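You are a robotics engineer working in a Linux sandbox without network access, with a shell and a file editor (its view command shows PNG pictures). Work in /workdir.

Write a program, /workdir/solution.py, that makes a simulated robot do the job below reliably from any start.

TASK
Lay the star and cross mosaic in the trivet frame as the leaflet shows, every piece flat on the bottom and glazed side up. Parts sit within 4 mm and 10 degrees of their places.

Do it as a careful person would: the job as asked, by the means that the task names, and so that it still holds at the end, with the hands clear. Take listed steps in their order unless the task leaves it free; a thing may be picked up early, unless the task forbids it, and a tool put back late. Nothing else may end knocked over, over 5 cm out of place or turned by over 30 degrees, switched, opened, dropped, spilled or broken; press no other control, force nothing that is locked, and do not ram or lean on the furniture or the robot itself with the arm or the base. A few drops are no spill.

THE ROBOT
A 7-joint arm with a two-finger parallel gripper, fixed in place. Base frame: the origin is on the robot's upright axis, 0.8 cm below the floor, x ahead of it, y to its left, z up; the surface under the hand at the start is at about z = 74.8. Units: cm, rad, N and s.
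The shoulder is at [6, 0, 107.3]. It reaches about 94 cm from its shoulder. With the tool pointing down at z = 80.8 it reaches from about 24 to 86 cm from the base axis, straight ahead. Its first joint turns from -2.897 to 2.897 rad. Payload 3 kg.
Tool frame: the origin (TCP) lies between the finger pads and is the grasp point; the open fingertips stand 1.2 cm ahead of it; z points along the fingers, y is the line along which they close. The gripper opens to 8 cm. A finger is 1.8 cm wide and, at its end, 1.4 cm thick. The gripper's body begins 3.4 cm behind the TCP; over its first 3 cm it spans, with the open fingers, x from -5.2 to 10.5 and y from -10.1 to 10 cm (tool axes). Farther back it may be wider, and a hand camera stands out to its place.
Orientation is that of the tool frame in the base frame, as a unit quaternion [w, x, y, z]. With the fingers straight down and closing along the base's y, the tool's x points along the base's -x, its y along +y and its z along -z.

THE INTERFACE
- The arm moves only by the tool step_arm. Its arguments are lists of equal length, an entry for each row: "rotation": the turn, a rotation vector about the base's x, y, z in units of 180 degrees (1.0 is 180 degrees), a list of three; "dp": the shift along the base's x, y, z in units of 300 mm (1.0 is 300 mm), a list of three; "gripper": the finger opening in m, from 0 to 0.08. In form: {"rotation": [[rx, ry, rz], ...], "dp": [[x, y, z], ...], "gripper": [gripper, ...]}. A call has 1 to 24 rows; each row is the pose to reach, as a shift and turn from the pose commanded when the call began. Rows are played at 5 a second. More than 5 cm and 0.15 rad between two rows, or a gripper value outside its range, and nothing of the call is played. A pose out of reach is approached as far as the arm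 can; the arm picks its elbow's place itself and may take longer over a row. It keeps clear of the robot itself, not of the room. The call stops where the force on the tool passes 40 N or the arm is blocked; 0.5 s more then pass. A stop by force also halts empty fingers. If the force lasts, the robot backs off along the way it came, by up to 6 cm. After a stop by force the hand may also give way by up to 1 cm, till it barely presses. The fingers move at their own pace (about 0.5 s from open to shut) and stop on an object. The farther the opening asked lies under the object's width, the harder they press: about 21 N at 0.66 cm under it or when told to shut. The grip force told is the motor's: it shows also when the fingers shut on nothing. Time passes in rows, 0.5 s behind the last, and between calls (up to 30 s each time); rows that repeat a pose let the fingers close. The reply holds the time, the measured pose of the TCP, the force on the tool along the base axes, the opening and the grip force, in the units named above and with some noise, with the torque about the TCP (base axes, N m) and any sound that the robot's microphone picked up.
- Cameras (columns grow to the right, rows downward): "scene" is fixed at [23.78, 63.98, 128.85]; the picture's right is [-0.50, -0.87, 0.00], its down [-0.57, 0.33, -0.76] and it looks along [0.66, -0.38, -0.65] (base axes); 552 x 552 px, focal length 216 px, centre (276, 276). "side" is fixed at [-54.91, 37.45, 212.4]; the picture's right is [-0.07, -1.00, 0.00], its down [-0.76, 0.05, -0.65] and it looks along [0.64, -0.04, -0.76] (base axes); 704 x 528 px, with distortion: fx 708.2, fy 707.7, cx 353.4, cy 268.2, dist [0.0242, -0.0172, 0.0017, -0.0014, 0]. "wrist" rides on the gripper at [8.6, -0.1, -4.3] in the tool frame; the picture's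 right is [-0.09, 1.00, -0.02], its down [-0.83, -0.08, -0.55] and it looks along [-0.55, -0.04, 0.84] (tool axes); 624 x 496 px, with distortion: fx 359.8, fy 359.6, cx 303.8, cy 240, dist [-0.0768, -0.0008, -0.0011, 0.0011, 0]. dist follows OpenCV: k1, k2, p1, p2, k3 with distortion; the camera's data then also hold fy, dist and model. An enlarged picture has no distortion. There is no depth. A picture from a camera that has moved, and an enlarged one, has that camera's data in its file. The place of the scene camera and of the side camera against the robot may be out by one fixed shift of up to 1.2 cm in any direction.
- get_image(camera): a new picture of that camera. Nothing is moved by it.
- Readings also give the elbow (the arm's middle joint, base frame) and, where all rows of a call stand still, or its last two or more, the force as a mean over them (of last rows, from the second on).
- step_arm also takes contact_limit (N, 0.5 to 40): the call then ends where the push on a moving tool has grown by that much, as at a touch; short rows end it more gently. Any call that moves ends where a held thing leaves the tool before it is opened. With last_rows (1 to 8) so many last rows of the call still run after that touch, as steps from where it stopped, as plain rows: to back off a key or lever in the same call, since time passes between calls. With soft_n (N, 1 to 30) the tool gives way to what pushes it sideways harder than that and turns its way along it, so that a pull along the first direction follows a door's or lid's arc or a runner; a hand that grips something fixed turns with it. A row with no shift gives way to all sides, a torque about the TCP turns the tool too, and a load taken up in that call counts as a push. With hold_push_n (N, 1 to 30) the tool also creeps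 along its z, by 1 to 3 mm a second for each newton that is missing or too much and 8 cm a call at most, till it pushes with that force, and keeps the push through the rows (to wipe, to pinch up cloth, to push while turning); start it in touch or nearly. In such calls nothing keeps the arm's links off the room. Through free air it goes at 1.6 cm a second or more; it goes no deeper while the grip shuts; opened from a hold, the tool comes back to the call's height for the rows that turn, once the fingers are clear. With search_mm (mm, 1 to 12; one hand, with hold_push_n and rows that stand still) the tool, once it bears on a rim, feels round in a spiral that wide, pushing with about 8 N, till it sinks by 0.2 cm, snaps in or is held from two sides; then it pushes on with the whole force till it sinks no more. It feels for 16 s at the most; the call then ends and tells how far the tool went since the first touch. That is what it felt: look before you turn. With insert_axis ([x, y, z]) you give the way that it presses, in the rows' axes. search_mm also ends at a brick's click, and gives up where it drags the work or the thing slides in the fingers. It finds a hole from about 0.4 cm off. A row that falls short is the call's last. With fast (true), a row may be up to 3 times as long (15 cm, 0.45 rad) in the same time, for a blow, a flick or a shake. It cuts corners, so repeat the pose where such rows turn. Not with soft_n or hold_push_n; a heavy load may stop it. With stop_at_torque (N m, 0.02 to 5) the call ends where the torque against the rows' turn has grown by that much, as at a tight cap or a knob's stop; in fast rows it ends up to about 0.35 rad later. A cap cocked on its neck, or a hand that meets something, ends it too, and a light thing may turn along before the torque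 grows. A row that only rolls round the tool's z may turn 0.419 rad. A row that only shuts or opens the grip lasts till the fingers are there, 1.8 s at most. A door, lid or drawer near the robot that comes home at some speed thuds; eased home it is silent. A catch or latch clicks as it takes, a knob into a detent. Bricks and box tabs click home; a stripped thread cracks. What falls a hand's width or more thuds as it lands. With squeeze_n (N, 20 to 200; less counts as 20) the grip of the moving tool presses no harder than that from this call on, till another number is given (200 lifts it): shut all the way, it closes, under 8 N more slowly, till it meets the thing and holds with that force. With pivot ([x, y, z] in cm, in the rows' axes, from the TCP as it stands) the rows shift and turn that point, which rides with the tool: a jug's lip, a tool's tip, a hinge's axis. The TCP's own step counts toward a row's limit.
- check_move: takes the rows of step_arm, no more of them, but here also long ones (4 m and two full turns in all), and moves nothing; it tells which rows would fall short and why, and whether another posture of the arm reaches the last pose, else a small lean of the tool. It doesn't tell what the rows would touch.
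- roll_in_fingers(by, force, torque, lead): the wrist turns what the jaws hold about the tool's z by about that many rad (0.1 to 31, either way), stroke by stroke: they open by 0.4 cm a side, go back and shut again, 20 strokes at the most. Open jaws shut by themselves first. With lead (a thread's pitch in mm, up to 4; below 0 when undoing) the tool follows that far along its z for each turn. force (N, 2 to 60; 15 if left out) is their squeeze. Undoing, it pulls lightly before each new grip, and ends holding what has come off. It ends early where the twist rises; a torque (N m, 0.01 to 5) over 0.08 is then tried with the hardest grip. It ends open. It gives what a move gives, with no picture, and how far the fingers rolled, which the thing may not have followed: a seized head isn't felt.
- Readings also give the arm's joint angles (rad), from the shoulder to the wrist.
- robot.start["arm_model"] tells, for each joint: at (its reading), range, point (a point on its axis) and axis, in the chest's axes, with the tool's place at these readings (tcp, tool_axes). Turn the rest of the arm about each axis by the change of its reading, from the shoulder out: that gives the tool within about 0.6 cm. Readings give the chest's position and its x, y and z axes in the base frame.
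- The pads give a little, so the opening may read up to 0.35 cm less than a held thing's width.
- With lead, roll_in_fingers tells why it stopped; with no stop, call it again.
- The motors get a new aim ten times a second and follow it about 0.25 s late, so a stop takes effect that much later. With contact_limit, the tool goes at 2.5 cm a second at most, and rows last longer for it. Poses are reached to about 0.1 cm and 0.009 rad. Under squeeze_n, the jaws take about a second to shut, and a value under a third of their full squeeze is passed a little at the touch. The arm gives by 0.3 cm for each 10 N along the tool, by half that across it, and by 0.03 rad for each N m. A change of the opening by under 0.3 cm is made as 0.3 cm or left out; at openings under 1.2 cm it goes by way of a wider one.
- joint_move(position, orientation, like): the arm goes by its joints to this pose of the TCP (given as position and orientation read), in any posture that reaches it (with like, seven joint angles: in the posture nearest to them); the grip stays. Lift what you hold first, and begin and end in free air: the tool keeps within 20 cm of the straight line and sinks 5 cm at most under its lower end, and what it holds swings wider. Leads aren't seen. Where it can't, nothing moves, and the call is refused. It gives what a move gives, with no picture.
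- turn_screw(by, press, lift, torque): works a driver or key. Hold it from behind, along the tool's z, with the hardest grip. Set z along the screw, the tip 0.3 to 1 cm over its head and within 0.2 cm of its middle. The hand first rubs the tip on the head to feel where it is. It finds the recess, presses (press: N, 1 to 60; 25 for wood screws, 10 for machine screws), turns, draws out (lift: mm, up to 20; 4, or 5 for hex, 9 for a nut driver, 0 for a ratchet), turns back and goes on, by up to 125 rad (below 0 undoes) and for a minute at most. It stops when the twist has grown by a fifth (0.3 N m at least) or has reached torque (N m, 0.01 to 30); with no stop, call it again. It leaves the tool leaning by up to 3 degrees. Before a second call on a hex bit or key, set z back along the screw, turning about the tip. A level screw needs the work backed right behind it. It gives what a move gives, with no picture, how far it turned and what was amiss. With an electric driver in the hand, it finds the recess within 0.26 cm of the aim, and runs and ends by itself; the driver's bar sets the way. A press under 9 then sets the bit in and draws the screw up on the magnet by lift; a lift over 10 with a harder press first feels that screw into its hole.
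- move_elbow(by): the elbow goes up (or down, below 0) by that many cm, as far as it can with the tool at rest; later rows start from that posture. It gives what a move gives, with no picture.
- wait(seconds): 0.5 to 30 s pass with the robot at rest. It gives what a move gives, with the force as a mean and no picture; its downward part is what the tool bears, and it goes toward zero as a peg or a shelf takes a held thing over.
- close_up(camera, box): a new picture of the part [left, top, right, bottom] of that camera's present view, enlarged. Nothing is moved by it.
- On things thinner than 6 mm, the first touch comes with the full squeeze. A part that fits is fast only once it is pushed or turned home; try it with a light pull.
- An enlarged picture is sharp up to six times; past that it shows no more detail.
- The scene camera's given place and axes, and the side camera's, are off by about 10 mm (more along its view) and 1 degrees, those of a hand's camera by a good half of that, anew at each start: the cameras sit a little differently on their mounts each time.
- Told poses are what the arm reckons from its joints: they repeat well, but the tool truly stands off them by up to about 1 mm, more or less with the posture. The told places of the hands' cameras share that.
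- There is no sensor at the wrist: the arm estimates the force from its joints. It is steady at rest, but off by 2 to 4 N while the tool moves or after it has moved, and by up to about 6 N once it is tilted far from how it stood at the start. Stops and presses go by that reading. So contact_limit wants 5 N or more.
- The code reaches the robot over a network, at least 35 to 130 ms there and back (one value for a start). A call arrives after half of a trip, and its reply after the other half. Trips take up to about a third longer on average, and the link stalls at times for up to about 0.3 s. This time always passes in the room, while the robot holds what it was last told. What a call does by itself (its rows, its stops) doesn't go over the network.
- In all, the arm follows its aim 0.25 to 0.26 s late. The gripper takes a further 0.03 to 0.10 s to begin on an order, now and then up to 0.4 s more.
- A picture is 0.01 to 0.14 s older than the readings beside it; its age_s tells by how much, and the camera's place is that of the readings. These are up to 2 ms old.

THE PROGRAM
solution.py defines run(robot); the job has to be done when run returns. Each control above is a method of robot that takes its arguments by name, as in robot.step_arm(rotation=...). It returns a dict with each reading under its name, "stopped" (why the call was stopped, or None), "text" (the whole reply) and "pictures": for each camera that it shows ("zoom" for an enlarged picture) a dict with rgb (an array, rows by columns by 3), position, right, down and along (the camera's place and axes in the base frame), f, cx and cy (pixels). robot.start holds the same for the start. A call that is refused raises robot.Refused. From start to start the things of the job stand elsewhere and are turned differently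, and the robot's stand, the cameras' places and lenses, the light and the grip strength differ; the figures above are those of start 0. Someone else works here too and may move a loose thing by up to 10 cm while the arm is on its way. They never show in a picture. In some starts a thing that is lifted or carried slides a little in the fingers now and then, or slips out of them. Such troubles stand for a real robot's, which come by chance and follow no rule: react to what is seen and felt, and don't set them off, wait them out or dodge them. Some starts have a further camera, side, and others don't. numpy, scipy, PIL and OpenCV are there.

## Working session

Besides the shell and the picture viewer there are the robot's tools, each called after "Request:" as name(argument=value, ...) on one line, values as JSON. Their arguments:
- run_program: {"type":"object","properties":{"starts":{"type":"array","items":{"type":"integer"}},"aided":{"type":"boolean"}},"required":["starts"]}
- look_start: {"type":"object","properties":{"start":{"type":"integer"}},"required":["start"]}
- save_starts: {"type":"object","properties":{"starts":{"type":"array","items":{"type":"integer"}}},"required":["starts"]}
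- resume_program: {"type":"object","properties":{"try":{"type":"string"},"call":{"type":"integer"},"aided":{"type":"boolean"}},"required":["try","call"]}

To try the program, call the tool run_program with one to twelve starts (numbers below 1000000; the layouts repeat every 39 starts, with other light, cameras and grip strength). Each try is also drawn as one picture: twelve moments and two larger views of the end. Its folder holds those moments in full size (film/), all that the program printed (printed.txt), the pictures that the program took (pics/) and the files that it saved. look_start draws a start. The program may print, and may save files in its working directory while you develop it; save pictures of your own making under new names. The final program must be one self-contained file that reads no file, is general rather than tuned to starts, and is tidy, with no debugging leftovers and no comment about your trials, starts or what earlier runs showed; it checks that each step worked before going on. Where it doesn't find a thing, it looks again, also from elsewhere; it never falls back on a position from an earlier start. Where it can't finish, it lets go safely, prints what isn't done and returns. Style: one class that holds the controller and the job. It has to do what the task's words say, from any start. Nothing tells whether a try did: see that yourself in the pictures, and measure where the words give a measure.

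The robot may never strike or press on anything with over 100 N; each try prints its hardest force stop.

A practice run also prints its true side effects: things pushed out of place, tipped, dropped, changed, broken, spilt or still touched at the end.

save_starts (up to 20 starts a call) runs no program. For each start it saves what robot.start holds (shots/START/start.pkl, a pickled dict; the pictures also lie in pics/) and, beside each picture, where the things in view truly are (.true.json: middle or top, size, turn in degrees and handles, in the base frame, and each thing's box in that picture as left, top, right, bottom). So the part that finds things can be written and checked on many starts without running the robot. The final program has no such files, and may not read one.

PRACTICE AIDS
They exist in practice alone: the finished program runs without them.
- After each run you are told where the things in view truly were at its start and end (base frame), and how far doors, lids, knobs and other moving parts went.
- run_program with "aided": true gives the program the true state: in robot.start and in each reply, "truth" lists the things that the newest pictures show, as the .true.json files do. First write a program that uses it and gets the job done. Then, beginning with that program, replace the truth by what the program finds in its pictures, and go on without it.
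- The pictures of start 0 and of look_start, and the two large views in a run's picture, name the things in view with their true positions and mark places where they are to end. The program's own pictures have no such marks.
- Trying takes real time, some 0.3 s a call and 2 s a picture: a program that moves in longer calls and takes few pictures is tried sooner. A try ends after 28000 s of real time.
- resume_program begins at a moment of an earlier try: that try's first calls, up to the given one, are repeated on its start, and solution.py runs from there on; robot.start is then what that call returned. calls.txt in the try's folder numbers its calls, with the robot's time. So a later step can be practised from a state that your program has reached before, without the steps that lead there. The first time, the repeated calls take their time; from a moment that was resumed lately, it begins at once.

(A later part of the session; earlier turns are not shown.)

```bash
cd /workdir && cat dev/parts/e_job.py
```

```text
# ---------------------------------------------------------------------------- the job
CARRY = 3.3     # height of a carried piece over the table, in the kit's measure
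SNUG = 0.2      # a laid piece is slid home if a corner of it is farther off than this
ALLOWED = 0.4


class MosaicJob:
    """Holds the robot, what it has seen so far, and the steps of the job."""

    def __init__(self, robot):
        self.robot = robot
        self.reading = robot.start
        self.commanded = read_pose(robot.start)
        self.stance = stance_of(self.commanded)
        self.opening = 0.0
        self.mishaps = np.zeros((0, 6))     # stances at which something went wrong
        self.mount = np.linalg.inv(self.commanded) @ camera_pose(robot.start['pictures']['wrist'])
        self.correction = np.eye(4)
        self.table = SHOULDER[2] - 33       # a first guess: the height of the robot's own plate
        self.size = 1.0
        self.frame = self.wood = None
        self.leaflet = None
        self.grid = plane_grid(SHOULDER, 110, 0.5)
        self.bare = self.margin = None
        self.standing = np.zeros((0, 3))
        self.loose = []
        self.slots = []
        self.held = None

    # ------------------------------------------------------------------ moving
    def play(self, stances, **options):
        """Play stances as rows. False if the arm was stopped or fell short."""
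        for first in range(0, len(stances), 20):
            poses = [tool_pose(stance) for stance in stances[first:first + 20]]
            self.reading = self.robot.step_arm(
                rotation=[(Rotation.from_matrix(p[:3, :3] @ self.commanded[:3, :3].T).as_rotvec() / np.pi).tolist()
                          for p in poses],
                dp=[((p[:3, 3] - self.commanded[:3, 3]) / 30).tolist() for p in poses],
                gripper=[self.opening / 100] * len(poses), **options)
            if self.reading['stopped'] or any('out of reach' in key for key in self.reading):
                self.commanded = read_pose(self.reading)
                self.stance = stance_of(self.commanded)
                return False
            self.commanded = poses[-1]
        self.stance = np.array(stances[-1])
        return True

    @staticmethod
    def between(start, goal, step):
        way = goal - start
        rows = int(max(np.linalg.norm(way[:3]) / step, np.linalg.norm(way[3:]) / 0.115)) + 1
        return list(np.linspace(start, goal, rows + 1)[1:])

    def glide(self, goal, step=3.5, **options):
        return self.play(self.between(self.stance, goal, step), **options)

    def feel_to(self, goal, step):
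        """Move slowly and stop at a touch. True if nothing was touched."""
        return self.glide(goal, step, contact_limit=6)

    def set_fingers(self, opening):
        self.opening = float(np.clip(opening, 0, 8))
        self.play([self.stance] * 2)
        return self.reading['finger_gap']

    def settle(self):
        """Let the arm come to rest, and keep the reckoned pose from drifting off the measured one."""
        self.reading = self.robot.wait(seconds=0.5)
        off = np.linalg.inv(self.commanded) @ read_pose(self.reading)
        self.commanded = self.commanded @ offset_pose(
            0.25 * np.r_[off[:3, 3], Rotation.from_matrix(off[:3, :3]).as_rotvec()])

    def note_mishap(self, stance):
        self.mishaps = np.vstack([self.mishaps, stance])

    def risk(self, stance):
        """A cost for a stance that is hard to reach, has failed before or is near what stands on the table."""
        near = self.standing[np.linalg.norm(self.standing[:, :2] - stance[:2], axis=1) < 28]
        unlike = np.linalg.norm((self.mishaps - stance) / [3, 3, 20, 0.3, 0.15, 0.15], axis=1)
        return strain(stance) + crowding(room(HAND, stance, near), 2.5, 0.6) + 4 * np.exp(-unlike ** 2).sum() ** 2

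    def on_map(self, values, points):
        """Values that are given on the grid of the table, at some points."""
        return sample(values.astype(np.float32, copy=False), (np.asarray(points)[..., :2] - self.grid[0, 0]) / 0.5)

    def inland(self, points):
        """How far points lie within the table's edges."""
        return self.on_map(self.margin, points)

    def way_to(self, goal):
        """The stances of a free way to a goal. A held piece stays low and over the table."""
        start = self.stance
        higher = max(start[2], goal[2])
        levels = [higher, higher + 5] if self.held else self.table + np.array([9, 14, 21, 35])
        spots = [start[:2], goal[:2], (start[:2] + goal[:2]) / 2]
        spots += [round_shoulder(radius, azimuth(spot)) for spot in spots for radius in (70, 62, 54, 46)]
        unavoidable = max(self.risk(start), self.risk(goal))
        best = None
        for z, spot in itertools.product(levels, [None] + spots):
            turn = [] if spot is None else [np.r_[spot, z, start[3:]], np.r_[spot, z, goal[3:]]]
            way = [start, np.r_[start[:2], z, start[3:]], *turn, np.r_[goal[:2], z, goal[3:]], goal]
            if spot is None and not self.held:
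                way = [start, raised(start, max(z - start[2], 0)), raised(goal, max(z - goal[2], 0)), goal]
            cost = (np.linalg.norm(np.diff(way, axis=0)[:, :3], axis=1).sum() / 20 + 0.3 * len(turn)
                    + (z - higher if self.held else 0))
            if best and cost >= best[0]:
                continue
            rows = [row for a, b in itertools.pairwise(way) for row in self.between(a, b, 2.0)]
            cost += max(max(map(self.risk, rows)) - unavoidable, 0)
            if self.held:
                cost += 2 * max(min(6, *self.inland([start, goal])) - self.inland(rows).min(), 0)
            if not best or cost < best[0]:
                best = cost, way
        return [stance for last, stance in itertools.pairwise(best[1]) if np.abs(stance - last).max() > 1e-3]

    def travel(self, goal):
        """Go to a stance through free air. False if the arm didn't get there."""
        if abs(self.reading['joint angles'][4]) > 2.1:
            self.right_wrist()
        return all(map(self.swing, self.way_to(goal)))

    def right_wrist(self):
        """Undo a flip of the wrist: go up, by the joints, into the arm's usual posture."""
        angle, yaw = azimuth(self.stance), self.stance[3]
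        for up in (10, 22):
            pose = tool_pose(np.r_[round_shoulder(42, angle), self.stance[2] + up, yaw, 0, 0])
            with contextlib.suppress(self.robot.Refused):
                self.robot.joint_move(position=pose[:3, 3].tolist(), like=[angle, 0, 0, 2.4, 0, 0.7, angle - yaw],
                                      orientation=np.roll(Rotation.from_matrix(pose[:3, :3]).as_quat(), 1).tolist())
                self.commanded, self.stance = pose, stance_of(pose)
                self.settle()
                return

    def swing(self, goal):
        """Go straight through free air, and bring the elbow back up whenever it has sunk aside."""
        rows = self.between(self.stance, goal, 2.0 if self.held else 4.0)
        for stretch in np.array_split(rows, len(rows) // 15 + 1):
            arrived = self.play(stretch)
            if self.reading['stopped']:
                return False
            wrist = carried(self.commanded, [0, 0, -FLANGE])
            if not arrived or abs(turned(self.reading['elbow'][:2] - SHOULDER[:2], -azimuth(wrist))[1]) > 7:
                self.reading = self.robot.move_elbow(by=20)
            if not arrived and not self.glide(stretch[-1], 2.0):
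                self.note_mishap(stretch[-1])
                return False
        return True

    # ------------------------------------------------------------------ looking
    def snap(self):
        self.settle()
        return self.view_of(self.robot.get_image(camera='wrist')['pictures']['wrist'])

    def zoom(self, points):
        """A view from the resting hand's camera, enlarged round some points."""
        whole = make_view(self.robot.start['pictures']['wrist'], self.correction)
        whole.pose = read_pose(self.reading) @ self.mount @ self.correction
        pixels, extent = project(whole, points), np.array(whole.hidden.shape[::-1])
        half = extent / 2 * np.clip((np.ptp(pixels, axis=0) / extent).max() + 0.1, 0.2, 1)
        middle = np.clip((pixels.min(axis=0) + pixels.max(axis=0)) / 2, half, extent - half)
        box = np.r_[middle - half, middle + half].round().astype(int).tolist()
        return self.view_of(self.robot.close_up(camera='wrist', box=box)['pictures']['zoom'])

    def view_of(self, picture):
        view = make_view(picture, self.correction)
        view.tool, view.gap = view.told @ np.linalg.inv(self.mount), self.reading['finger_gap']
        return self.corrected(view)

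    def corrected(self, view):
        view.pose = view.told @ self.correction
        view.hidden[:] = 0
        paint_fingers(view, view.tool, view.gap, 0.6 if self.held else FINGERTIP)
        return view

    def aimed(self, point, yaw, lean, distance):
        """The stance from which a point shows halfway between the picture's top and the fingertips."""
        camera, picture = self.mount @ self.correction, self.robot.start['pictures']['wrist']
        _, down, ahead = carried(np.linalg.inv(camera), [FINGER_HALF_WIDTH, 0, FINGERTIP])
        angle = (np.arctan2(down, ahead) - np.arctan2(picture['cy'], picture['f'])) / 2
        return stance_with(carried(camera, [0, *turned([0, distance], -angle)]), point, [yaw, lean, 0])

    def overlook(self, angle, radius, lean):
        self.opening = 0.0
        self.travel(np.r_[round_shoulder(radius, angle), self.table + 35, angle, lean, 0])
        return self.snap()

    def look_at(self, point, distance, unlike=None):
        """View a point as steeply as the arm can, but from well aside of another view if one is given."""
        def cost(stance):
            eye = (tool_pose(stance) @ self.mount)[:3, 3]
            alike = max(0.5 * distance - np.linalg.norm(eye - unlike.pose[:3, 3]), 0) if unlike else 0
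            return self.risk(stance) + 10 * stance[4] + abs(stance[3] - self.stance[3]) + 2 * alike

        self.opening = 0.0
        self.travel(min((self.aimed(point, self.stance[3] + turn * DEG, lean * DEG, distance)
                         for turn in range(-300, 301, 30) for lean in (-36, -26, -16, -6, 4)), key=cost))
        return self.snap()

    def table_colour(self, view, spot):
        """The colour that the bare table has in a view, near a spot."""
        cells = self.grid[::3, ::3][self.bare[::3, ::3]]
        pixels = project(view, at_height(cells[np.argsort(np.linalg.norm(cells - spot, axis=1))[:300]], self.table))
        pixels = pixels[in_sight(view.hidden, pixels)][:150]
        return np.median(sample(view.colours, pixels) if len(pixels) else view.colours[::9, ::9].reshape(-1, 3), axis=0)

    # ------------------------------------------------------------------ getting to know the table
    def find_frame(self):
        """Look round from above until the frame shows."""
        first = azimuth(self.stance)
        toward_front = -1 if first > 30 * DEG else 1
        angles = [first + toward_front * turn * DEG for turn in (0, 25, 50, 75, -25, 100, -50, 125, -75, 150)]
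        for radius, angle in itertools.product((60, 48), [a for a in angles if abs(a) < 125 * DEG]):
            view = self.overlook(angle, radius, -17 * DEG)
            for pose in match_outline(view, 'frame', np.r_[round_shoulder(radius, angle), self.table + RIM], 45,
                                      sized(np.arange(0.86, 1.17, 0.05)), 0.4, 0.66):
                self.frame, self.size = pose, pose[2, 2]
                return
        raise RuntimeError('the trivet frame was not found')

    def read_leaflet(self):
        """Find the leaflet and list the slots in the order of its steps. Gives the view of it."""
        for turn in (0, -12, 12, -30, 30, -50, 50):
            view = self.overlook(azimuth(self.frame[:3, 3]) + turn * DEG, 52, 28 * DEG)
            self.leaflet, likeness = find_leaflet(view, self.table)
            stars, steps = read_stars(view, self.leaflet, self.table)
            if (likeness > 0.68 and set(steps) == {'blue star', 'yellow star'}
                    and all(list(stars.values()).count(name) == 2 for name in steps)):
                break
        else:
            raise RuntimeError('the leaflet could not be read')
        quarters = np.arange(4) * 90 * DEG
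        places = [('corner', turned([-PITCH, -PITCH], yaw), yaw) for yaw in quarters]
        places += [('edge', turned([0, -PITCH], yaw), yaw) for yaw in quarters]
        places += [(name, np.multiply(quarter, PITCH / 2), 0)
                   for name in steps for quarter in stars if stars[quarter] == name]
        places += [('cross', (0, 0), 0)]
        self.slots = [SimpleNamespace(name=name, kind=name.split()[-1], place=level_pose(*spot, FLOOR, yaw),
                                      lies=None, slid=0) for name, spot, yaw in places]
        self.standing = self.leaflet_points()
        return view

    def leaflet_points(self):
        spots = np.dstack(np.meshgrid(np.linspace(0, SHEET[0], 31), np.linspace(0, SHEET[1], 22))).reshape(-1, 2)
        return on_sheet(self.leaflet, self.table, spots) + at_height(turned([0, -0.5], self.leaflet[2]), 0)

    def sight_frame(self, turn, lean, distance):
        """A view of the empty frame with the pixels of its corners; None if it doesn't show."""
        centre = self.frame[:3, 3] + [0, 0, RIM]
        stances = [self.aimed(centre, azimuth(centre) + turn * DEG, tilt * DEG, distance + more)
                   for more in (0, 4, 8) for tilt in (lean, 0, -30)]
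        self.travel(min(stances, key=lambda stance: max(self.risk(stance), 0.5)))
        view = self.snap()
        matches = match_outline(view, 'frame', centre, 26, sized(self.size * np.arange(0.88, 1.16, 0.03)), 0.3, 0.45)
        fits = [fit_pose([sight_of(view, 'frame')], pose, (1, 1, 1, 0.03, 0.03, 0.1), (0.7, 0.5, 0.3, 0.2, 0.2))
                for pose in [self.frame, *matches[:2]]]
        pose, seen, agree = max(fits, key=lambda fit: fit[2])
        view.corners = project(view, ring_of('frame', pose, RIM))
        return view if seen > 0.55 and agree > 0.8 else None

    def calibrate(self, aside, farther):
        """Measure the camera's mount, the kit's size and the table's height on the empty frame."""
        views = [self.sight_frame(turn + aside, lean, distance + farther)
                 for turn, lean, distance in ((-85, 0, 21), (-20, -25, 29), (160, -20, 21), (100, 0, 24))]
        views = [view for view in views if view]
        if len(views) < 3 or not self.fit_mount(views, self.table, 1.5):
            return False
        table = self.touch_floor() - FLOOR * self.size
        last = self.sight_frame(40 + aside, 0, 15 + farther) or self.sight_frame(70 + aside, -15, 19 + farther)
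        return abs(table - self.table) < 0.6 and bool(last) and self.fit_mount(views + [last], table, 0.002)
< truncated lines 270-601 >
...s easy to lay."""
        piece, lying = self.held, self.lying()
        cells = self.grid[::4, ::4][self.bare[::4, ::4]]
        awkward = (2 * np.maximum(9 - cKDTree(lying[:, :2]).query(cells)[0], 0) ** 2
                   + np.maximum(15 - cKDTree(self.standing[:, :2]).query(cells)[0], 0) ** 2
                   + 2 * np.maximum(10 - self.inland(cells), 0) ** 2
                   + np.maximum(np.abs(np.linalg.norm(cells - SHOULDER[:2], axis=1) - 60) - 12, 0) ** 2
                   + 0.1 * np.linalg.norm(cells - self.stance[:2], axis=1))
        grips = [grip for grip in grips_of(piece.kind, self.size) if grip.cost < 12]
        laying = [option[0] for option in self.laying(self.empty_slots(piece.name), grips)]
        easiest = np.argsort(laying)[:8]

        def cost(pose):
            stance = holding(pose, piece.grip)
            later = min(self.picking(pose, grips[k], lying)[0] + laying[k] for k in easiest)
            return 2 * self.cost_at(stance, lying) + 0.3 * abs(stance[3] - self.stance[3]) + later

        return min((level_pose(*cells[awkward.argmin()], self.table, yaw * DEG, self.size)
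                    @ level_pose(*np.negative(MIDDLE[piece.kind]), 0, 0) for yaw in range(0, 360, 25)), key=cost)

    def roomier_place(self, piece):
        """Where to slide a piece that cannot be gripped: into a slot close by, else toward room and reach."""
        middle = middle_of(piece.kind, piece.pose)
        for slot in self.empty_slots(piece.name):
            nominal = self.frame @ slot.place
            turn = wrapped(yaw_of(nominal) - yaw_of(piece.pose), 2 * np.pi / SYMMETRY[piece.kind])
            if np.linalg.norm((middle_of(slot.kind, nominal) - middle)[:2]) < 2 and abs(turn) < 25 * DEG:
                return level_pose(*nominal[:3, 3], yaw_of(piece.pose) + turn, self.size)
        lying = np.vstack([self.lying(without=piece), self.standing])
        walls = cKDTree(lying[lying[:, 2] > ring_of(piece.kind, piece.pose)[:, 2].min() + 0.4, :2])
        outline = carried(piece.pose, top_of(piece.kind))[:, :2]

        def cost(shift):
            length = np.linalg.norm(shift)
            gaps = np.array([walls.query(outline + way * shift / length)[0].min() for way in np.arange(length, 0.1, -0.5)])
            far = np.linalg.norm(middle[:2] + shift - SHOULDER[:2]) - 76
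            return (100 * np.maximum(0.4 - gaps, 0).sum() + 3 * max(3 - gaps[0], 0) + max(far, 0)
                    + 3 * max(6 - self.inland([middle[:2] + shift])[0], 0) + 0.2 * length)

        shift = min((turned([length, 0], way * DEG) for length in (0.5, 1.5, 3, 5, 7) for way in range(0, 360, 20)),
                    key=cost)
        return level_pose(*shift, 0, 0) @ piece.pose

    # ------------------------------------------------------------------ handling a piece
    def slide(self, thing, pose, goal):
        """Put the shut fingertips lightly on a loose or laid piece and slide it from its pose to another."""
        kind, lying = thing.kind, self.lying(without=thing, near=pose[:3, 3])
        move = (level_pose(*middle_of(kind, goal)[:2], 0, wrapped(yaw_of(goal) - yaw_of(pose)))
                @ level_pose(*-middle_of(kind, pose)[:2], 0, 0))
        spots = [MIDDLE[kind]] + [spot for spot in MIDDLE[kind] + 0.55 * (OUTLINE[kind] - MIDDLE[kind])
                                  if depth_in(OUTLINE[kind], [spot])[0] > 0.2]
        ways = []
        for spot, yaw, lean in itertools.product(spots, range(0, 360, 20), np.array([0, 10, -20, -32, -42]) * DEG):
            point = carried(pose, [*spot, THICK])
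            start = stance_of(tool_pose(stance_with([np.sign(lean) * FINGER_HALF_WIDTH, 0, FINGERTIP], point,
                                                    [azimuth(point) + yaw * DEG, lean, 0])))
            end = np.r_[carried(move, start[:3]), start[3] + yaw_of(move), start[4:]]
            beside = room(finger_boxes(0, 0), raised(start, -0.3), lying)
            ways.append((self.cost_at(start, lying) + self.cost_at(end, lying) + 5 * max(0.2 - beside, 0)
                         + 3 * np.linalg.norm(np.subtract(spot, MIDDLE[kind])) + 10 * abs(lean)
                         + 0.2 * abs(start[3] - self.stance[3]), start, end))
        cost, start, end = min(ways, key=lambda way: way[0])
        if cost > 100:
            return False
        self.opening = 0.0
        if self.travel(raised(start, 2.5)):
            if self.feel_to(raised(start, 0.4), 0.25):
                self.feel_to(raised(start, -0.12), 0.1)
            self.glide(raised(end, self.stance[2] - end[2]), 0.2, contact_limit=9)
            self.glide(raised(self.stance, 7), 1.0)
        return True

    def take(self, piece, grip):
        """Look at a piece once more, grip it and lift it a little."""
        _, stance, _ = self.picking(piece.pose, grip, self.lying(without=piece))
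        self.opening = min(grip.width + 1.4, 8.0)
        if not self.travel(raised(stance, 7)):
            return False
        view = self.snap()
        spread = 0.2 * np.array(TUMBLING) if self.astray(piece) else SLIDING
        pose, seen, agree = fit_pose([sight_of(view, piece.kind, walls=not self.astray(piece))], piece.pose, spread,
                                     (0.45, 0.3, 0.2, 0.15, 0.1))
        self.notice(view, pose[:3, 3], 14)
        self.forget(piece)
        if seen < 0.5 or agree < 0.6:
            return False
        piece.pose, name = pose, piece.name
        self.replace([old for old in self.loose
                      if np.linalg.norm(middle_of(old.kind, old.pose) - middle_of(piece.kind, pose)) < 1], piece)
        lying = self.lying(without=piece)
        cost, stance, piece.grip = self.picking(pose, grip, lying)
        if cost > 100 or piece.name != name:
            return False
        spare = next((by for by in (1.4, 1.1, 0.8)
                      if room(finger_boxes(grip.width, grip.width + 1.5 * by), stance, lying) > 0.06), 0.55)
        self.opening = min(grip.width + spare, 8.0)
        self.forget(piece)
        if self.glide(raised(stance, 2.5), 1.5):
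            self.feel_to(stance, 0.2)
        if self.stance[2] > stance[2] + 0.15 or abs(self.set_fingers(0) + 0.1 - grip.width) > 0.35:
            self.note_mishap(stance)
            self.set_fingers(max(grip.width, self.reading['finger_gap']) + spare)
            self.glide(raised(stance, 5), 1.0)
            return False
        self.held = piece
        lowest = ring_of(piece.kind, pose)[:, 2].min()
        self.glide(raised(stance, self.table + CARRY * self.size - lowest), 0.6)
        return self.still_held()

    def still_held(self):
        if self.held and self.reading['stopped']:
            self.settle()
        if self.reading['finger_gap'] < 0.3:
            self.held = None
        return self.held is not None

    def sight_held(self, walls):
        self.settle()
        pose = read_pose(self.reading) @ self.held.grip.held
        view = self.zoom(np.vstack([ring_of(self.held.kind, pose, z) for z in (0, THICK)]))
        return sight_of(view, self.held.kind, walls=walls)

    def measure_held(self):
        """See how the piece sits in the fingers now. False if that cannot be made out."""
        grip, sight = self.held.grip, self.sight_held(walls=True)
        to_tool, pads = np.linalg.inv(sight.view.pose) @ sight.view.tool, level_pose(0, 0, 1, 0)
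        enough = max(0.75 * find_edges(sight, to_tool @ grip.held, 0.1).shown.mean(), 0.1)
        fits = []
        for aside, down, pitch in itertools.product((0, -0.4, 0.4), (0, 0.3), (0, -0.2, 0.2, -0.4, 0.4)):
            start = offset_pose([aside, 0, down, 0, pitch, 0]) @ np.linalg.inv(pads) @ grip.held
            offset, seen, agree = fit_edges([sight], lambda d: [to_tool @ pads @ offset_pose(d) @ start],
                                            (0.07 + abs(aside) / 2, 0.03, 0.15, 0.01, 0.1, 0.03),
                                            (0.35, 0.25, 0.2, 0.2, 0.15, 0.1))
            unlikely = 0.15 * abs(aside) + 0.1 * down + 0.1 * abs(pitch)
            fits.append((agree[0] * min(seen[0] / enough, 1) - unlikely, pads @ offset_pose(offset) @ start))
        merit, held = max(fits, key=lambda fit: fit[0])
        if merit > 0.58:
            grip.held = held
        return merit > 0.58

    def let_go(self):
        self.set_fingers(self.reading['finger_gap'] + 0.8)
        self.held = None
        self.glide(raised(self.stance, 1.5), 0.5)
        self.glide(raised(self.stance, 7))

    def put_down(self):
        """Put the held piece on a free part of the table."""
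        for _ in range(3):
            pose = self.resting_place()
            arrived = self.travel(raised(holding(pose, self.held.grip), CARRY * self.size))
            if arrived and self.still_held():
                self.measure_held()
                self.feel_to(raised(holding(pose, self.held.grip), -0.08), 0.2)
                self.let_go()
            if not self.still_held():
                return
        raise RuntimeError('no free place on the table could be reached')

    def lay(self, slot, place):
        """Carry the held piece over its slot, line it up by sight and lower it in."""
        piece, grip = self.held, self.held.grip
        for _ in range(4):
            arrived = self.travel(raised(holding(self.frame @ place, grip), (CARRY - FLOOR) * self.size))
            if not (self.still_held() and arrived and self.measure_held()):
                return False
            view, before = self.snap(), self.frame
            if not self.locate_frame(view, [(piece.kind, view.tool @ grip.held)]):
                break
            goal, lying = holding(self.frame @ place, grip), self.lying()
            if self.cost_at(goal, lying) > 100:
                return False
            if apart('frame', self.frame, before) > 0.8:
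                continue
            fingers = finger_boxes(grip.width, grip.width + 0.8)
            drop = next((by for by in np.arange(-0.08, 1.2, 0.03) if room(fingers, raised(goal, by), lying) > 0.12), 1.2)
            if self.lower(goal, drop):
                self.let_go()
                return True
            if not self.still_held():
                return False
            self.glide(raised(self.stance, 1.5), 0.5)
        self.note_mishap(self.stance)
        return False

    def lower(self, goal, drop):
        """Come down to drop above a stance, taking out what the arm is off by. False if the piece snags or shifts."""
        lead = np.zeros(6)
        clear = THICK * self.size + 0.25
        for height in np.linspace(clear + 0.6, clear, 4):
            if not self.feel_to(raised(goal, height) + lead, 0.2):
                return False
            lead[:3] += 0.5 * (raised(goal, height)[:3] - self.reading['position'])
        self.feel_to(raised(goal, drop) + lead, 0.1)
        if not self.still_held() or self.reading['position'][2] > goal[2] + max(drop, 0) + 0.2:
            return False
        sight = self.sight_held(walls=False)
        _, _, agree = fit_pose([sight], sight.view.tool @ self.held.grip.held, 0.05 * np.array(TUMBLING), (0.1, 0.1))
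        return self.still_held() and agree > 0.5

    def glance(self, slot):
        """Check from where the hand is, else from two other places, how a piece lies in a slot."""
        if not (self.locate_frame(self.snap(), [(slot.kind, self.frame @ slot.place)])
                and self.inspect(slot, [self.sight_slot(slot)])):
            slot.lies = None
            self.review(slot.kind)

    # ------------------------------------------------------------------ the steps
    def off_by(self, slot):
        return self.size * apart(slot.kind, slot.lies, slot.place)

    def tidy(self):
        """Slide home a laid piece that is a little off. False if there is none."""
        for slot in self.slots:
            if slot.lies is not None and slot.slid < 4 and self.off_by(slot) > SNUG + 0.05 * slot.slid:
                slot.slid += 1
                if self.slide(slot, self.frame @ slot.lies, self.frame @ slot.place):
                    self.glance(slot)
                return True
        return False

    def advance(self):
        """Handle one piece: first any that has gone astray, else one for the leaflet's next step."""
        name = self.empty_slots()[0].name
        self.loose = [piece for piece in self.loose if self.empty_slots(piece.name) or piece.kind == 'star']
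        strays = sorted((piece for piece in self.loose if self.astray(piece) and self.empty_slots(piece.name)),
                        key=lambda piece: -middle_of(piece.kind, piece.pose)[2])
        pieces = strays[:1] or [piece for piece in self.loose if piece.name == name]
        if not pieces:
            self.search(name)
            return
        piece, grip, slot, place = self.plan(pieces)
        if grip is None:
            goal = self.roomier_place(piece)
            if not self.slide(piece, piece.pose, goal):
                raise RuntimeError(f'the hand cannot get at a {piece.name}')
            self.forget(piece)
            self.look_for(piece.kind, middle_of(piece.kind, goal))
        elif not self.take(piece, grip):
            self.look_for(piece.kind, middle_of(piece.kind, piece.pose))
        elif slot and piece.name == name and len(strays) < 2:
            if self.lay(slot, place):
                self.glance(slot)
                return
            if self.still_held():
                self.put_down()
                spot = self.stance
                self.review()
                self.look_for(piece.kind, spot)
            else:
                self.look_for(piece.kind, self.stance)
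        else:
            self.put_down()
            self.look_for(piece.kind, self.stance)

    def lay_all(self):
        for _ in range(70):
            if not any(map(self.astray, self.loose)) and self.tidy():
                continue
            if self.empty_slots():
                self.advance()
                continue
            self.review()
            if not self.empty_slots() and not self.tidy():
                return
        raise RuntimeError('too many steps went wrong')

    def withdraw(self):
        """Set down what is held and lift the hand clear."""
        if self.still_held():
            self.feel_to(raised(self.stance, -CARRY - 0.5), 0.2)
            self.let_go()
        self.glide(raised(self.stance, max(self.table + 15 - self.stance[2], 0)))

    def run(self):
        try:
            self.prepare()
            self.lay_all()
        except (RuntimeError, self.robot.Refused) as trouble:
            print(f'The job is not finished: {trouble}.')
        self.withdraw()
        undone = [slot.name for slot in self.slots if slot.lies is None or self.off_by(slot) > ALLOWED]
        if undone:
            print(f'Not in place: {", ".join(undone)}.')
        elif self.slots:
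            print(f'All pieces lie flat, at most {10 * max(map(self.off_by, self.slots)):.1f} mm off their places.')


def run(robot):
    MosaicJob(robot).run()
```

```bash
cd /workdir && sed -n 268,604p dev/parts/e_job.py
```

```text
        last = self.sight_frame(40 + aside, 0, 15 + farther) or self.sight_frame(70 + aside, -15, 19 + farther)
        return abs(table - self.table) < 0.6 and bool(last) and self.fit_mount(views + [last], table, 0.002)

    def fit_mount(self, views, table, doubt):
        """Make the views of the frame agree, with the table's height known to within doubt."""
        spread = np.array([0.5, 0.5, 0.7, 0.01, 0.01, 0.01, 2, 2, doubt, 0.1, 0.1])
        guess = np.r_[np.zeros(6), self.frame[:2, 3], table, yaw_of(self.frame), self.size]

        def misses(scaled):
            numbers = guess + scaled * spread
            corners = ring_of('frame', level_pose(*numbers[6:]), RIM)
            return np.array([to_pixels(view, carried(np.linalg.inv(view.told @ offset_pose(numbers)), corners))
                             - view.corners for view in views])

        best = least_squares(lambda scaled: np.r_[misses(scaled).ravel(), 0.5 * scaled], np.zeros(len(guess))).x
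        if np.abs(misses(best)).mean(axis=(1, 2)).max() > 1.2:
            return False
        found = guess + best * spread
        self.correction, self.frame = offset_pose(found), level_pose(*found[6:])
        self.table, self.size = found[8], found[10]
        floor = carried(self.frame, at_height(plane_grid((0, 0), 5, 1), FLOOR))
        self.wood = np.median([sample(view.colours, project(self.corrected(view), floor)) for view in views], axis=(0, 1, 2))
        return True

    def touch_floor(self):
        """The height of the frame's bottom, felt with the shut fingers."""
        point = carried(self.frame, [0, 0, FLOOR]) + [0, 0, FINGERTIP]
        touch = min((np.r_[point, azimuth(point) + turn * DEG, 0, 0] for turn in (40, 10, 70, -20)), key=self.risk)
        if not self.travel(raised(touch, 4)):
            return np.inf
        if self.feel_to(raised(touch, 0.7), 0.3):
            self.feel_to(raised(touch, -0.9), 0.06)
        height = self.reading['position'][2] - FINGERTIP
        self.glide(raised(touch, 8))
        return height

    def sweep(self, radius, lean, turns):
        """Views from above along an arc round the robot, each with the point of the table under it."""
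        for turn in turns:
            angle = azimuth(self.frame[:3, 3]) + turn * DEG
            yield self.overlook(angle, radius, lean * DEG), np.r_[round_shoulder(radius, angle), self.table]

    def survey(self):
        """Map the table round the frame: the loose pieces, and what else stands there."""
        views = [*self.sweep(48, -30, (-22, 12, 46)), *self.sweep(64, -19, (56, 32, 8, -16, -40))]
        self.bare, top = map_table([view for view, _ in views], self.grid, self.table, self.frame)
        self.margin = 0.5 * ndimage.distance_transform_edt(top).astype(np.float32)
        for view, centre in views:
            self.notice(view, centre, 36)
        other = top & ~self.bare
        other[other] = cKDTree(np.vstack([self.lying(), self.leaflet_points()])[:, :2]).query(self.grid[other])[0] > 3
        labels, _ = ndimage.label(ndimage.binary_opening(other, np.ones((4, 4))))
        large = (np.bincount(labels.ravel()) * 0.5 ** 2 > 60)[labels]
        rim = (labels > 0) & ~ndimage.binary_erosion(labels > 0)
        self.standing = np.vstack([self.leaflet_points()]
                                  + [at_height(self.grid[rim & large][::3], self.table + z) for z in (2, 6, 10)])

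    def prepare(self):
        self.find_frame()
        leaflet_view = self.read_leaflet()
        for aside, farther in ((0, 0), (15, 1), (-15, 2), (25, 4), (-25, 6)):
            if self.calibrate(aside, farther):
                break
            self.find_frame()
        else:
            raise RuntimeError('the views of the frame do not agree')
        self.leaflet, _ = find_leaflet(self.corrected(leaflet_view), self.table)
        for _ in range(3):
            before = self.frame
            self.standing = self.leaflet_points()
            self.survey()
            self.view_frame()
            if apart('frame', self.frame, before) < 1:
                break

    # ------------------------------------------------------------------ keeping track of things
    def laid(self, without=None):
        return [(slot.kind, self.frame @ slot.lies) for slot in self.slots
                if slot.lies is not None and slot is not without]

    def empty_slots(self, name=None):
        return [slot for slot in self.slots if slot.lies is None and name in (None, slot.name)]

    def pieces(self, without=None):
        return self.laid(without) + [(piece.kind, piece.pose) for piece in self.loose if piece is not without]

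    def lying(self, without=None, near=None):
        """Points on top of the frame and the pieces, but for one piece or slot."""
        points = np.vstack([carried(pose, top_of(kind)) for kind, pose in [('frame', self.frame), *self.pieces(without)]])
        return points if near is None else points[np.linalg.norm(points[:, :2] - near[:2], axis=1) < 15]

    def astray(self, piece):
        """Whether a loose piece lies in any other way than on its foot on the table."""
        return piece.up != 'glaze' or np.abs(ring_of(piece.kind, piece.pose)[:, 2] - self.table).max() > 0.3

    def forget(self, piece):
        self.loose = [other for other in self.loose if other is not piece]

    def replace(self, olds, piece):
        """Put a newly seen piece in the place of older sightings, keeping the surest name."""
        for old in olds:
            self.forget(old)
            if old.kind == piece.kind and old.vivid > piece.vivid:
                piece.name, piece.vivid = old.name, old.vivid
        self.loose.append(piece)

    def printed(self, piece):
        """Whether what looks like a piece is a part of the leaflet."""
        across, behind = turned(ring_of(piece.kind, piece.pose)[:, :2] - self.leaflet[:2], -self.leaflet[2]).T
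        return np.any((behind > -0.5) & (np.abs(across) < self.leaflet[3] / 2 + behind / 2))

    def notice(self, view, centre, half):
        """Add the loose pieces that a view shows flat on the table round a point of it."""
        taken = [('frame', self.frame)] + [(piece.kind, piece.pose) for piece in self.loose if self.astray(piece)]
        for kind in COUNT:
            for piece in find_pieces(view, kind, np.r_[centre[:2], self.table], half, self.size, self.table_colour):
                seen = kind, piece.pose
                if not self.printed(piece) and not any(overlap(seen, thing) for thing in taken):
                    self.replace([old for old in self.loose if overlap(seen, (old.kind, old.pose))], piece)
                    taken.append(seen)

    def bedded(self, kind, pose):
        """A pose that is nearly flat on what lies under it, made quite so."""
        foot = ring_of(kind, pose)
        lying = self.lying(near=foot[0])
        bed = lying[depth_in(foot, lying) > 0.1, 2].max(initial=self.table)
        if np.abs(foot[:, 2] - bed).max() > 0.55:
            return pose
        return level_pose(*carried(pose, [0, 0, THICK])[:2], bed, yaw_of(pose), self.size)

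    def missing(self, kind):
        return sum(other == kind for other, _ in self.pieces()) < COUNT[kind]

    def notice_tumbled(self, views, kind, centre):
        """Add the missing pieces of a kind that two views show round a point, however they lie."""
        self.loose = [piece for piece in self.loose if piece.kind != kind or not self.astray(piece)
                      or np.linalg.norm(piece.pose[:2, 3] - centre[:2]) > 9]
        glazed = functools.partial(piece_at, views[0], kind, ground=self.table_colour(views[0], centre[:2]))
        for pose in find_tumbled(views, kind, np.r_[centre[:2], self.table + 2.2 * self.size], 12, self.size, glazed):
            piece = glazed(pose)
            known = any(np.linalg.norm(middle_of(kind, pose) - middle_of(*thing)) < 0.9
                        for thing in self.pieces() if thing[0] == kind)
            if (self.missing(kind) and not known and not self.printed(piece)
                    and -0.4 < ring_of(kind, pose)[:, 2].min() - self.table < 2.6):
                piece.pose = self.bedded(kind, pose)
                self.loose.append(piece)
        if self.missing(kind) and SYMMETRY[kind] == 1:
            self.notice_overturned(views, kind, centre)

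    def notice_overturned(self, views, kind, centre):
        """Add a small piece that shows only bare clay on the table: upside down or, failing that, on its side."""
        grid = plane_grid(centre, 14, 0.15)
        gap = cKDTree(self.lying()[:, :2]).query(grid)[0]
        allowed = (gap > 0.55) & ((gap < 3) | (self.on_map(self.bare, grid) > 0.5))
        patch = find_clay(views, grid, self.table + THICK, allowed, self.wood)
        if patch is None:
            return
        middle = np.r_[patch.mean(axis=0), self.table + THICK]
        poses = find_tumbled(views, kind, middle, 6, self.size,
                             lambda pose: np.linalg.norm(middle_of(kind, pose) - middle) < 1.2)
        if poses:
            self.loose.append(loose_piece(kind, self.bedded(kind, poses[0]), up='foot'))
        else:
            yaw = np.angle((((patch - middle[:2]) @ [1, 1j]) ** 2).sum()) / 2
            pose = (level_pose(*middle[:2], self.table, yaw, self.size) @ offset_pose([0, 0, 0, 90 * DEG, 0, 0])
                    @ level_pose(-1.5 * MIDDLE[kind][0], -JOINT, -THICK / 2, 0))
            self.loose.append(loose_piece(kind, pose, up='wall'))

    def locate_frame(self, view, covers=()):
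        """Fit the frame in a view, wherever near its last place it now is. False if its place isn't sure."""
        def fit(frame):
            laid = [(kind, frame @ np.linalg.inv(self.frame) @ pose) for kind, pose in self.laid()]
            return fit_pose([sight_of(view, 'frame', [*covers, *laid])], frame, (0.5, 0.5, 0.03, 0, 0, 0.05),
                            (0.45, 0.25, 0.15, 0.1))

        frame, seen, agree = fit(self.frame)
        best = agree if seen > 0.08 else 0
        if best < 0.88:
            for match in match_outline(view, 'frame', carried(frame, [0, 0, RIM]), 30, sized([self.size]), 0.25, 0.4)[:3]:
                match, seen, agree = fit(match)
                if seen > 0.35 and agree > best + 0.1 and abs(wrapped(yaw_of(match) - yaw_of(frame))) < 45 * DEG:
                    frame, best = match, agree
        if best > 0.65:
            self.frame = frame
            return True
        pieces = [fit_pose([sight_of(view, kind, covers, walls=False)], pose, 0.05 * np.array(SLIDING), (0.1, 0.1))
                  for kind, pose in self.laid()]
        return sum(seen for _, seen, agree in pieces if agree > 0.75) > 1.1

    def view_frame(self):
        """A steep view of the whole frame, which is found anew if it was moved."""
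        view = None
        for distance in (25, 36, 36, 40):
            before = self.frame
            view = self.look_at(carried(before, [0, 0, RIM]), distance, unlike=view)
            if self.locate_frame(view):
                if distance > 25 or apart('frame', self.frame, before) > 3:
                    view = self.look_at(carried(self.frame, [0, 0, RIM]), 25)
                    self.locate_frame(view)
                return view
        raise RuntimeError('the trivet frame is no longer seen')

    def sight_slot(self, slot):
        """An enlarged view of a slot, its camera placed in the frame's own axes."""
        view = self.zoom(ring_of(slot.kind, self.frame @ slot.place, THICK))
        view.pose = np.linalg.inv(self.frame) @ view.pose
        return sight_of(view, slot.kind, walls=False)

    def inspect(self, slot, sights):
        """Note how a piece lies in a slot. False if no glaze is seen there or, given two sights, it isn't flat."""
        reaches = 0.3, 0.2, 0.15, 0.1
        fits = [fit_pose(sights, slot.place @ level_pose(*shift, 0, 0), SLIDING, reaches)
                for shift in itertools.product((0, -0.4, 0.4), repeat=2)]
        pose, seen, agree = max(fits, key=lambda fit: fit[2] - 0.15 * apart(slot.kind, fit[0], slot.place))
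        lies = pose
        if len(sights) > 1 and (free := fit_pose(sights, pose, TUMBLING, reaches))[2] > agree + 0.08:
            pose, seen, agree = free
            lies = level_pose(*carried(pose, [0, 0, THICK])[:2], FLOOR, yaw_of(pose))
        flat = np.abs(ring_of(slot.kind, pose)[:, 2] - FLOOR).max() < 0.38
        tints = [glaze_of(sight.view, slot.kind, pose)[0] - self.wood for sight in sights]
        glazed = slot.name == 'yellow star' or any(brightness > 0.3 or warmth < -0.26 for brightness, warmth, _ in tints)
        as_before = slot.lies is not None and apart(slot.kind, lies, slot.lies) < 0.2
        plain = (seen > 0.3 and agree > 0.6) if as_before else (seen > 0.6 and agree > 0.72)
        there = plain and flat and glazed and apart(slot.kind, lies, slot.place) < 0.9
        if there:
            slot.lies = lies
        return there

    def review(self, kind=None):
        """Check every slot from two sides, and look round the frame for missing pieces of a kind."""
        views = [self.view_frame()]
        sights = [self.sight_slot(slot) for slot in self.slots]
        views.append(self.look_at(carried(self.frame, [0, 0, RIM]), 22, unlike=views[0]))
        self.locate_frame(views[1])
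        unseen = [slot for slot, sight in zip(self.slots, sights)
                  if not self.inspect(slot, [sight, self.sight_slot(slot)]) and slot.lies is not None]
        self.notice(views[0], self.frame[:3, 3], 20)
        if kind:
            self.notice_tumbled(views, kind, self.frame[:3, 3])
        emptied = [slot for slot in unseen
                   if not any(overlap((slot.kind, self.frame @ slot.lies), (piece.kind, piece.pose), -0.5)
                              for piece in self.loose)]
        for slot in emptied:
            slot.lies = None
        if emptied:
            self.note_mishap([stance_of(view.tool) for view in views])

    def look_for(self, kind, spot):
        """Look closely at the place where a piece was last known to be."""
        off_frame = np.linalg.norm(spot[:2] - self.frame[:2, 3])
        if off_frame < 13:
            self.review(kind)
        if off_frame > 8:
            point = np.r_[spot[:2], self.table + THICK]
            views = [self.look_at(point, 26)]
            views.append(self.look_at(point, 22, unlike=views[0]))
            self.locate_frame(views[0])
            self.notice(views[0], point, 20)
            self.notice_tumbled(views, kind, point)

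    def search(self, name):
        """Look all over the table and the frame until a piece of this name is found, loose or laid."""
        def found():
            return any(piece.name == name for piece in self.loose) or not self.empty_slots(name)

        kind = name.split()[-1]
        self.review(kind)
        for radius, lean, turns in ((70, -10, range(-42, 70, 18)), (56, -25, range(68, -50, -22)),
                                    (42, -25, range(-40, 85, 30))):
            if found():
                return
            for view, centre in self.sweep(radius, lean, turns):
                self.notice(view, centre, 32)
        spots = [carried(self.frame, [*turned([0, -11], k * 90 * DEG), 0]) for k in range(4)]
        for spot in spots + [piece.pose[:3, 3] for piece in self.loose]:
            if not found():
                self.look_for(kind, spot)
        if not found():
            raise RuntimeError(f'no {name} was found that lies glazed side up')

    # ------------------------------------------------------------------ planning
    def cost_at(self, stance, lying):
        height = carried(tool_pose(stance), BODY_CORNERS)[:, 2].min() - self.table
        return self.risk(stance) + crowding(min(room(BODY, stance, lying), height), 0.8, 0.2)

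    def picking(self, pose, grip, lying):
        """How to take a piece with a grip, less deep where the fingers have no room: cost, stance, grip."""
        lying = lying[np.linalg.norm(lying[:, :2] - pose[:2, 3], axis=1) < 16]
        fingers = finger_boxes(grip.width, grip.width + 0.6)
        tips = [corner for box in fingers for corner in itertools.product(*box.T)]
        for less in (0, 0.15, 0.25, 0.33):
            shallow = SimpleNamespace(held=grip.held @ level_pose(0, 0, -less / self.size, 0), width=grip.width)
            square = holding(pose, shallow)
            roll = np.clip(square[5], -15 * DEG, 15 * DEG)
            stance = stance_with([0, 0, FINGERTIP], carried(tool_pose(square), [0, 0, FINGERTIP]), [*square[3:5], roll])
            space = room(fingers, stance, lying)
            low = carried(tool_pose(stance), tips)[:, 2].min() < self.table + 0.08
            if space > 0.06 and not low:
                break
        cost = self.cost_at(stance, lying) + crowding(space, 0.5, 0.06) + 100 * low + 30 * less
        return cost + 20 * abs(square[5] - roll) * grip.width, stance, shallow

    def laying(self, slots, grips):
        """For each grip, the cheapest way to lay a piece with it: (cost, slot, pose in the frame)."""
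        lying = self.lying(near=self.frame[:3, 3])[::4]
        ways = [(slot, slot.place @ level_pose(0, 0, 0, 2 * np.pi * k / SYMMETRY[slot.kind]))
                for slot in slots for k in range(SYMMETRY[slot.kind])]
        options = []
        for grip in grips:
            stances = [holding(self.frame @ place, grip) for _, place in ways]
            costs = [self.cost_at(s, lying) + 0.3 * abs(s[3] - azimuth(s) - 20 * DEG) for s in stances]
            options.append((min(costs) + grip.cost, *ways[int(np.argmin(costs))]))
        return options

    def plan(self, pieces):
        """Choose a piece, a grip, a slot and a pose in it. Without a slot, it is to be put down and taken anew."""
        grips = grips_of(pieces[0].kind, self.size)
        options = self.laying(self.empty_slots(pieces[0].name), grips)
        laying = np.array([option[0] for option in options])
        if laying.min() > 100:
            raise RuntimeError(f'the hand cannot get at the place for a {pieces[0].name}')
        plans = []
        for piece in pieces:
            lying = self.lying(without=piece)
            picking = np.array([self.picking(piece.pose, grip, lying)[0] for grip in grips])
            direct = int(np.argmin(picking + laying))
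            plans.append((picking[direct] + laying[direct], piece, grips[direct], *options[direct][1:]))
            picking += [0.3 * grip.cost for grip in grips]
            plans.append((picking.min() + laying.min() + 5, piece, grips[int(picking.argmin())], None, None))
            plans.append((laying.min() + 40, piece, None, None, None))
        return min(plans, key=lambda plan: plan[0])[1:]

    def resting_place(self):
        """A free place on the table from which the held piece is easy to lay."""
        piece, lying = self.held, self.lying()
        cells = self.grid[::4, ::4][self.bare[::4, ::4]]
        awkward = (2 * np.maximum(9 - cKDTree(lying[:, :2]).query(cells)[0], 0) ** 2
```

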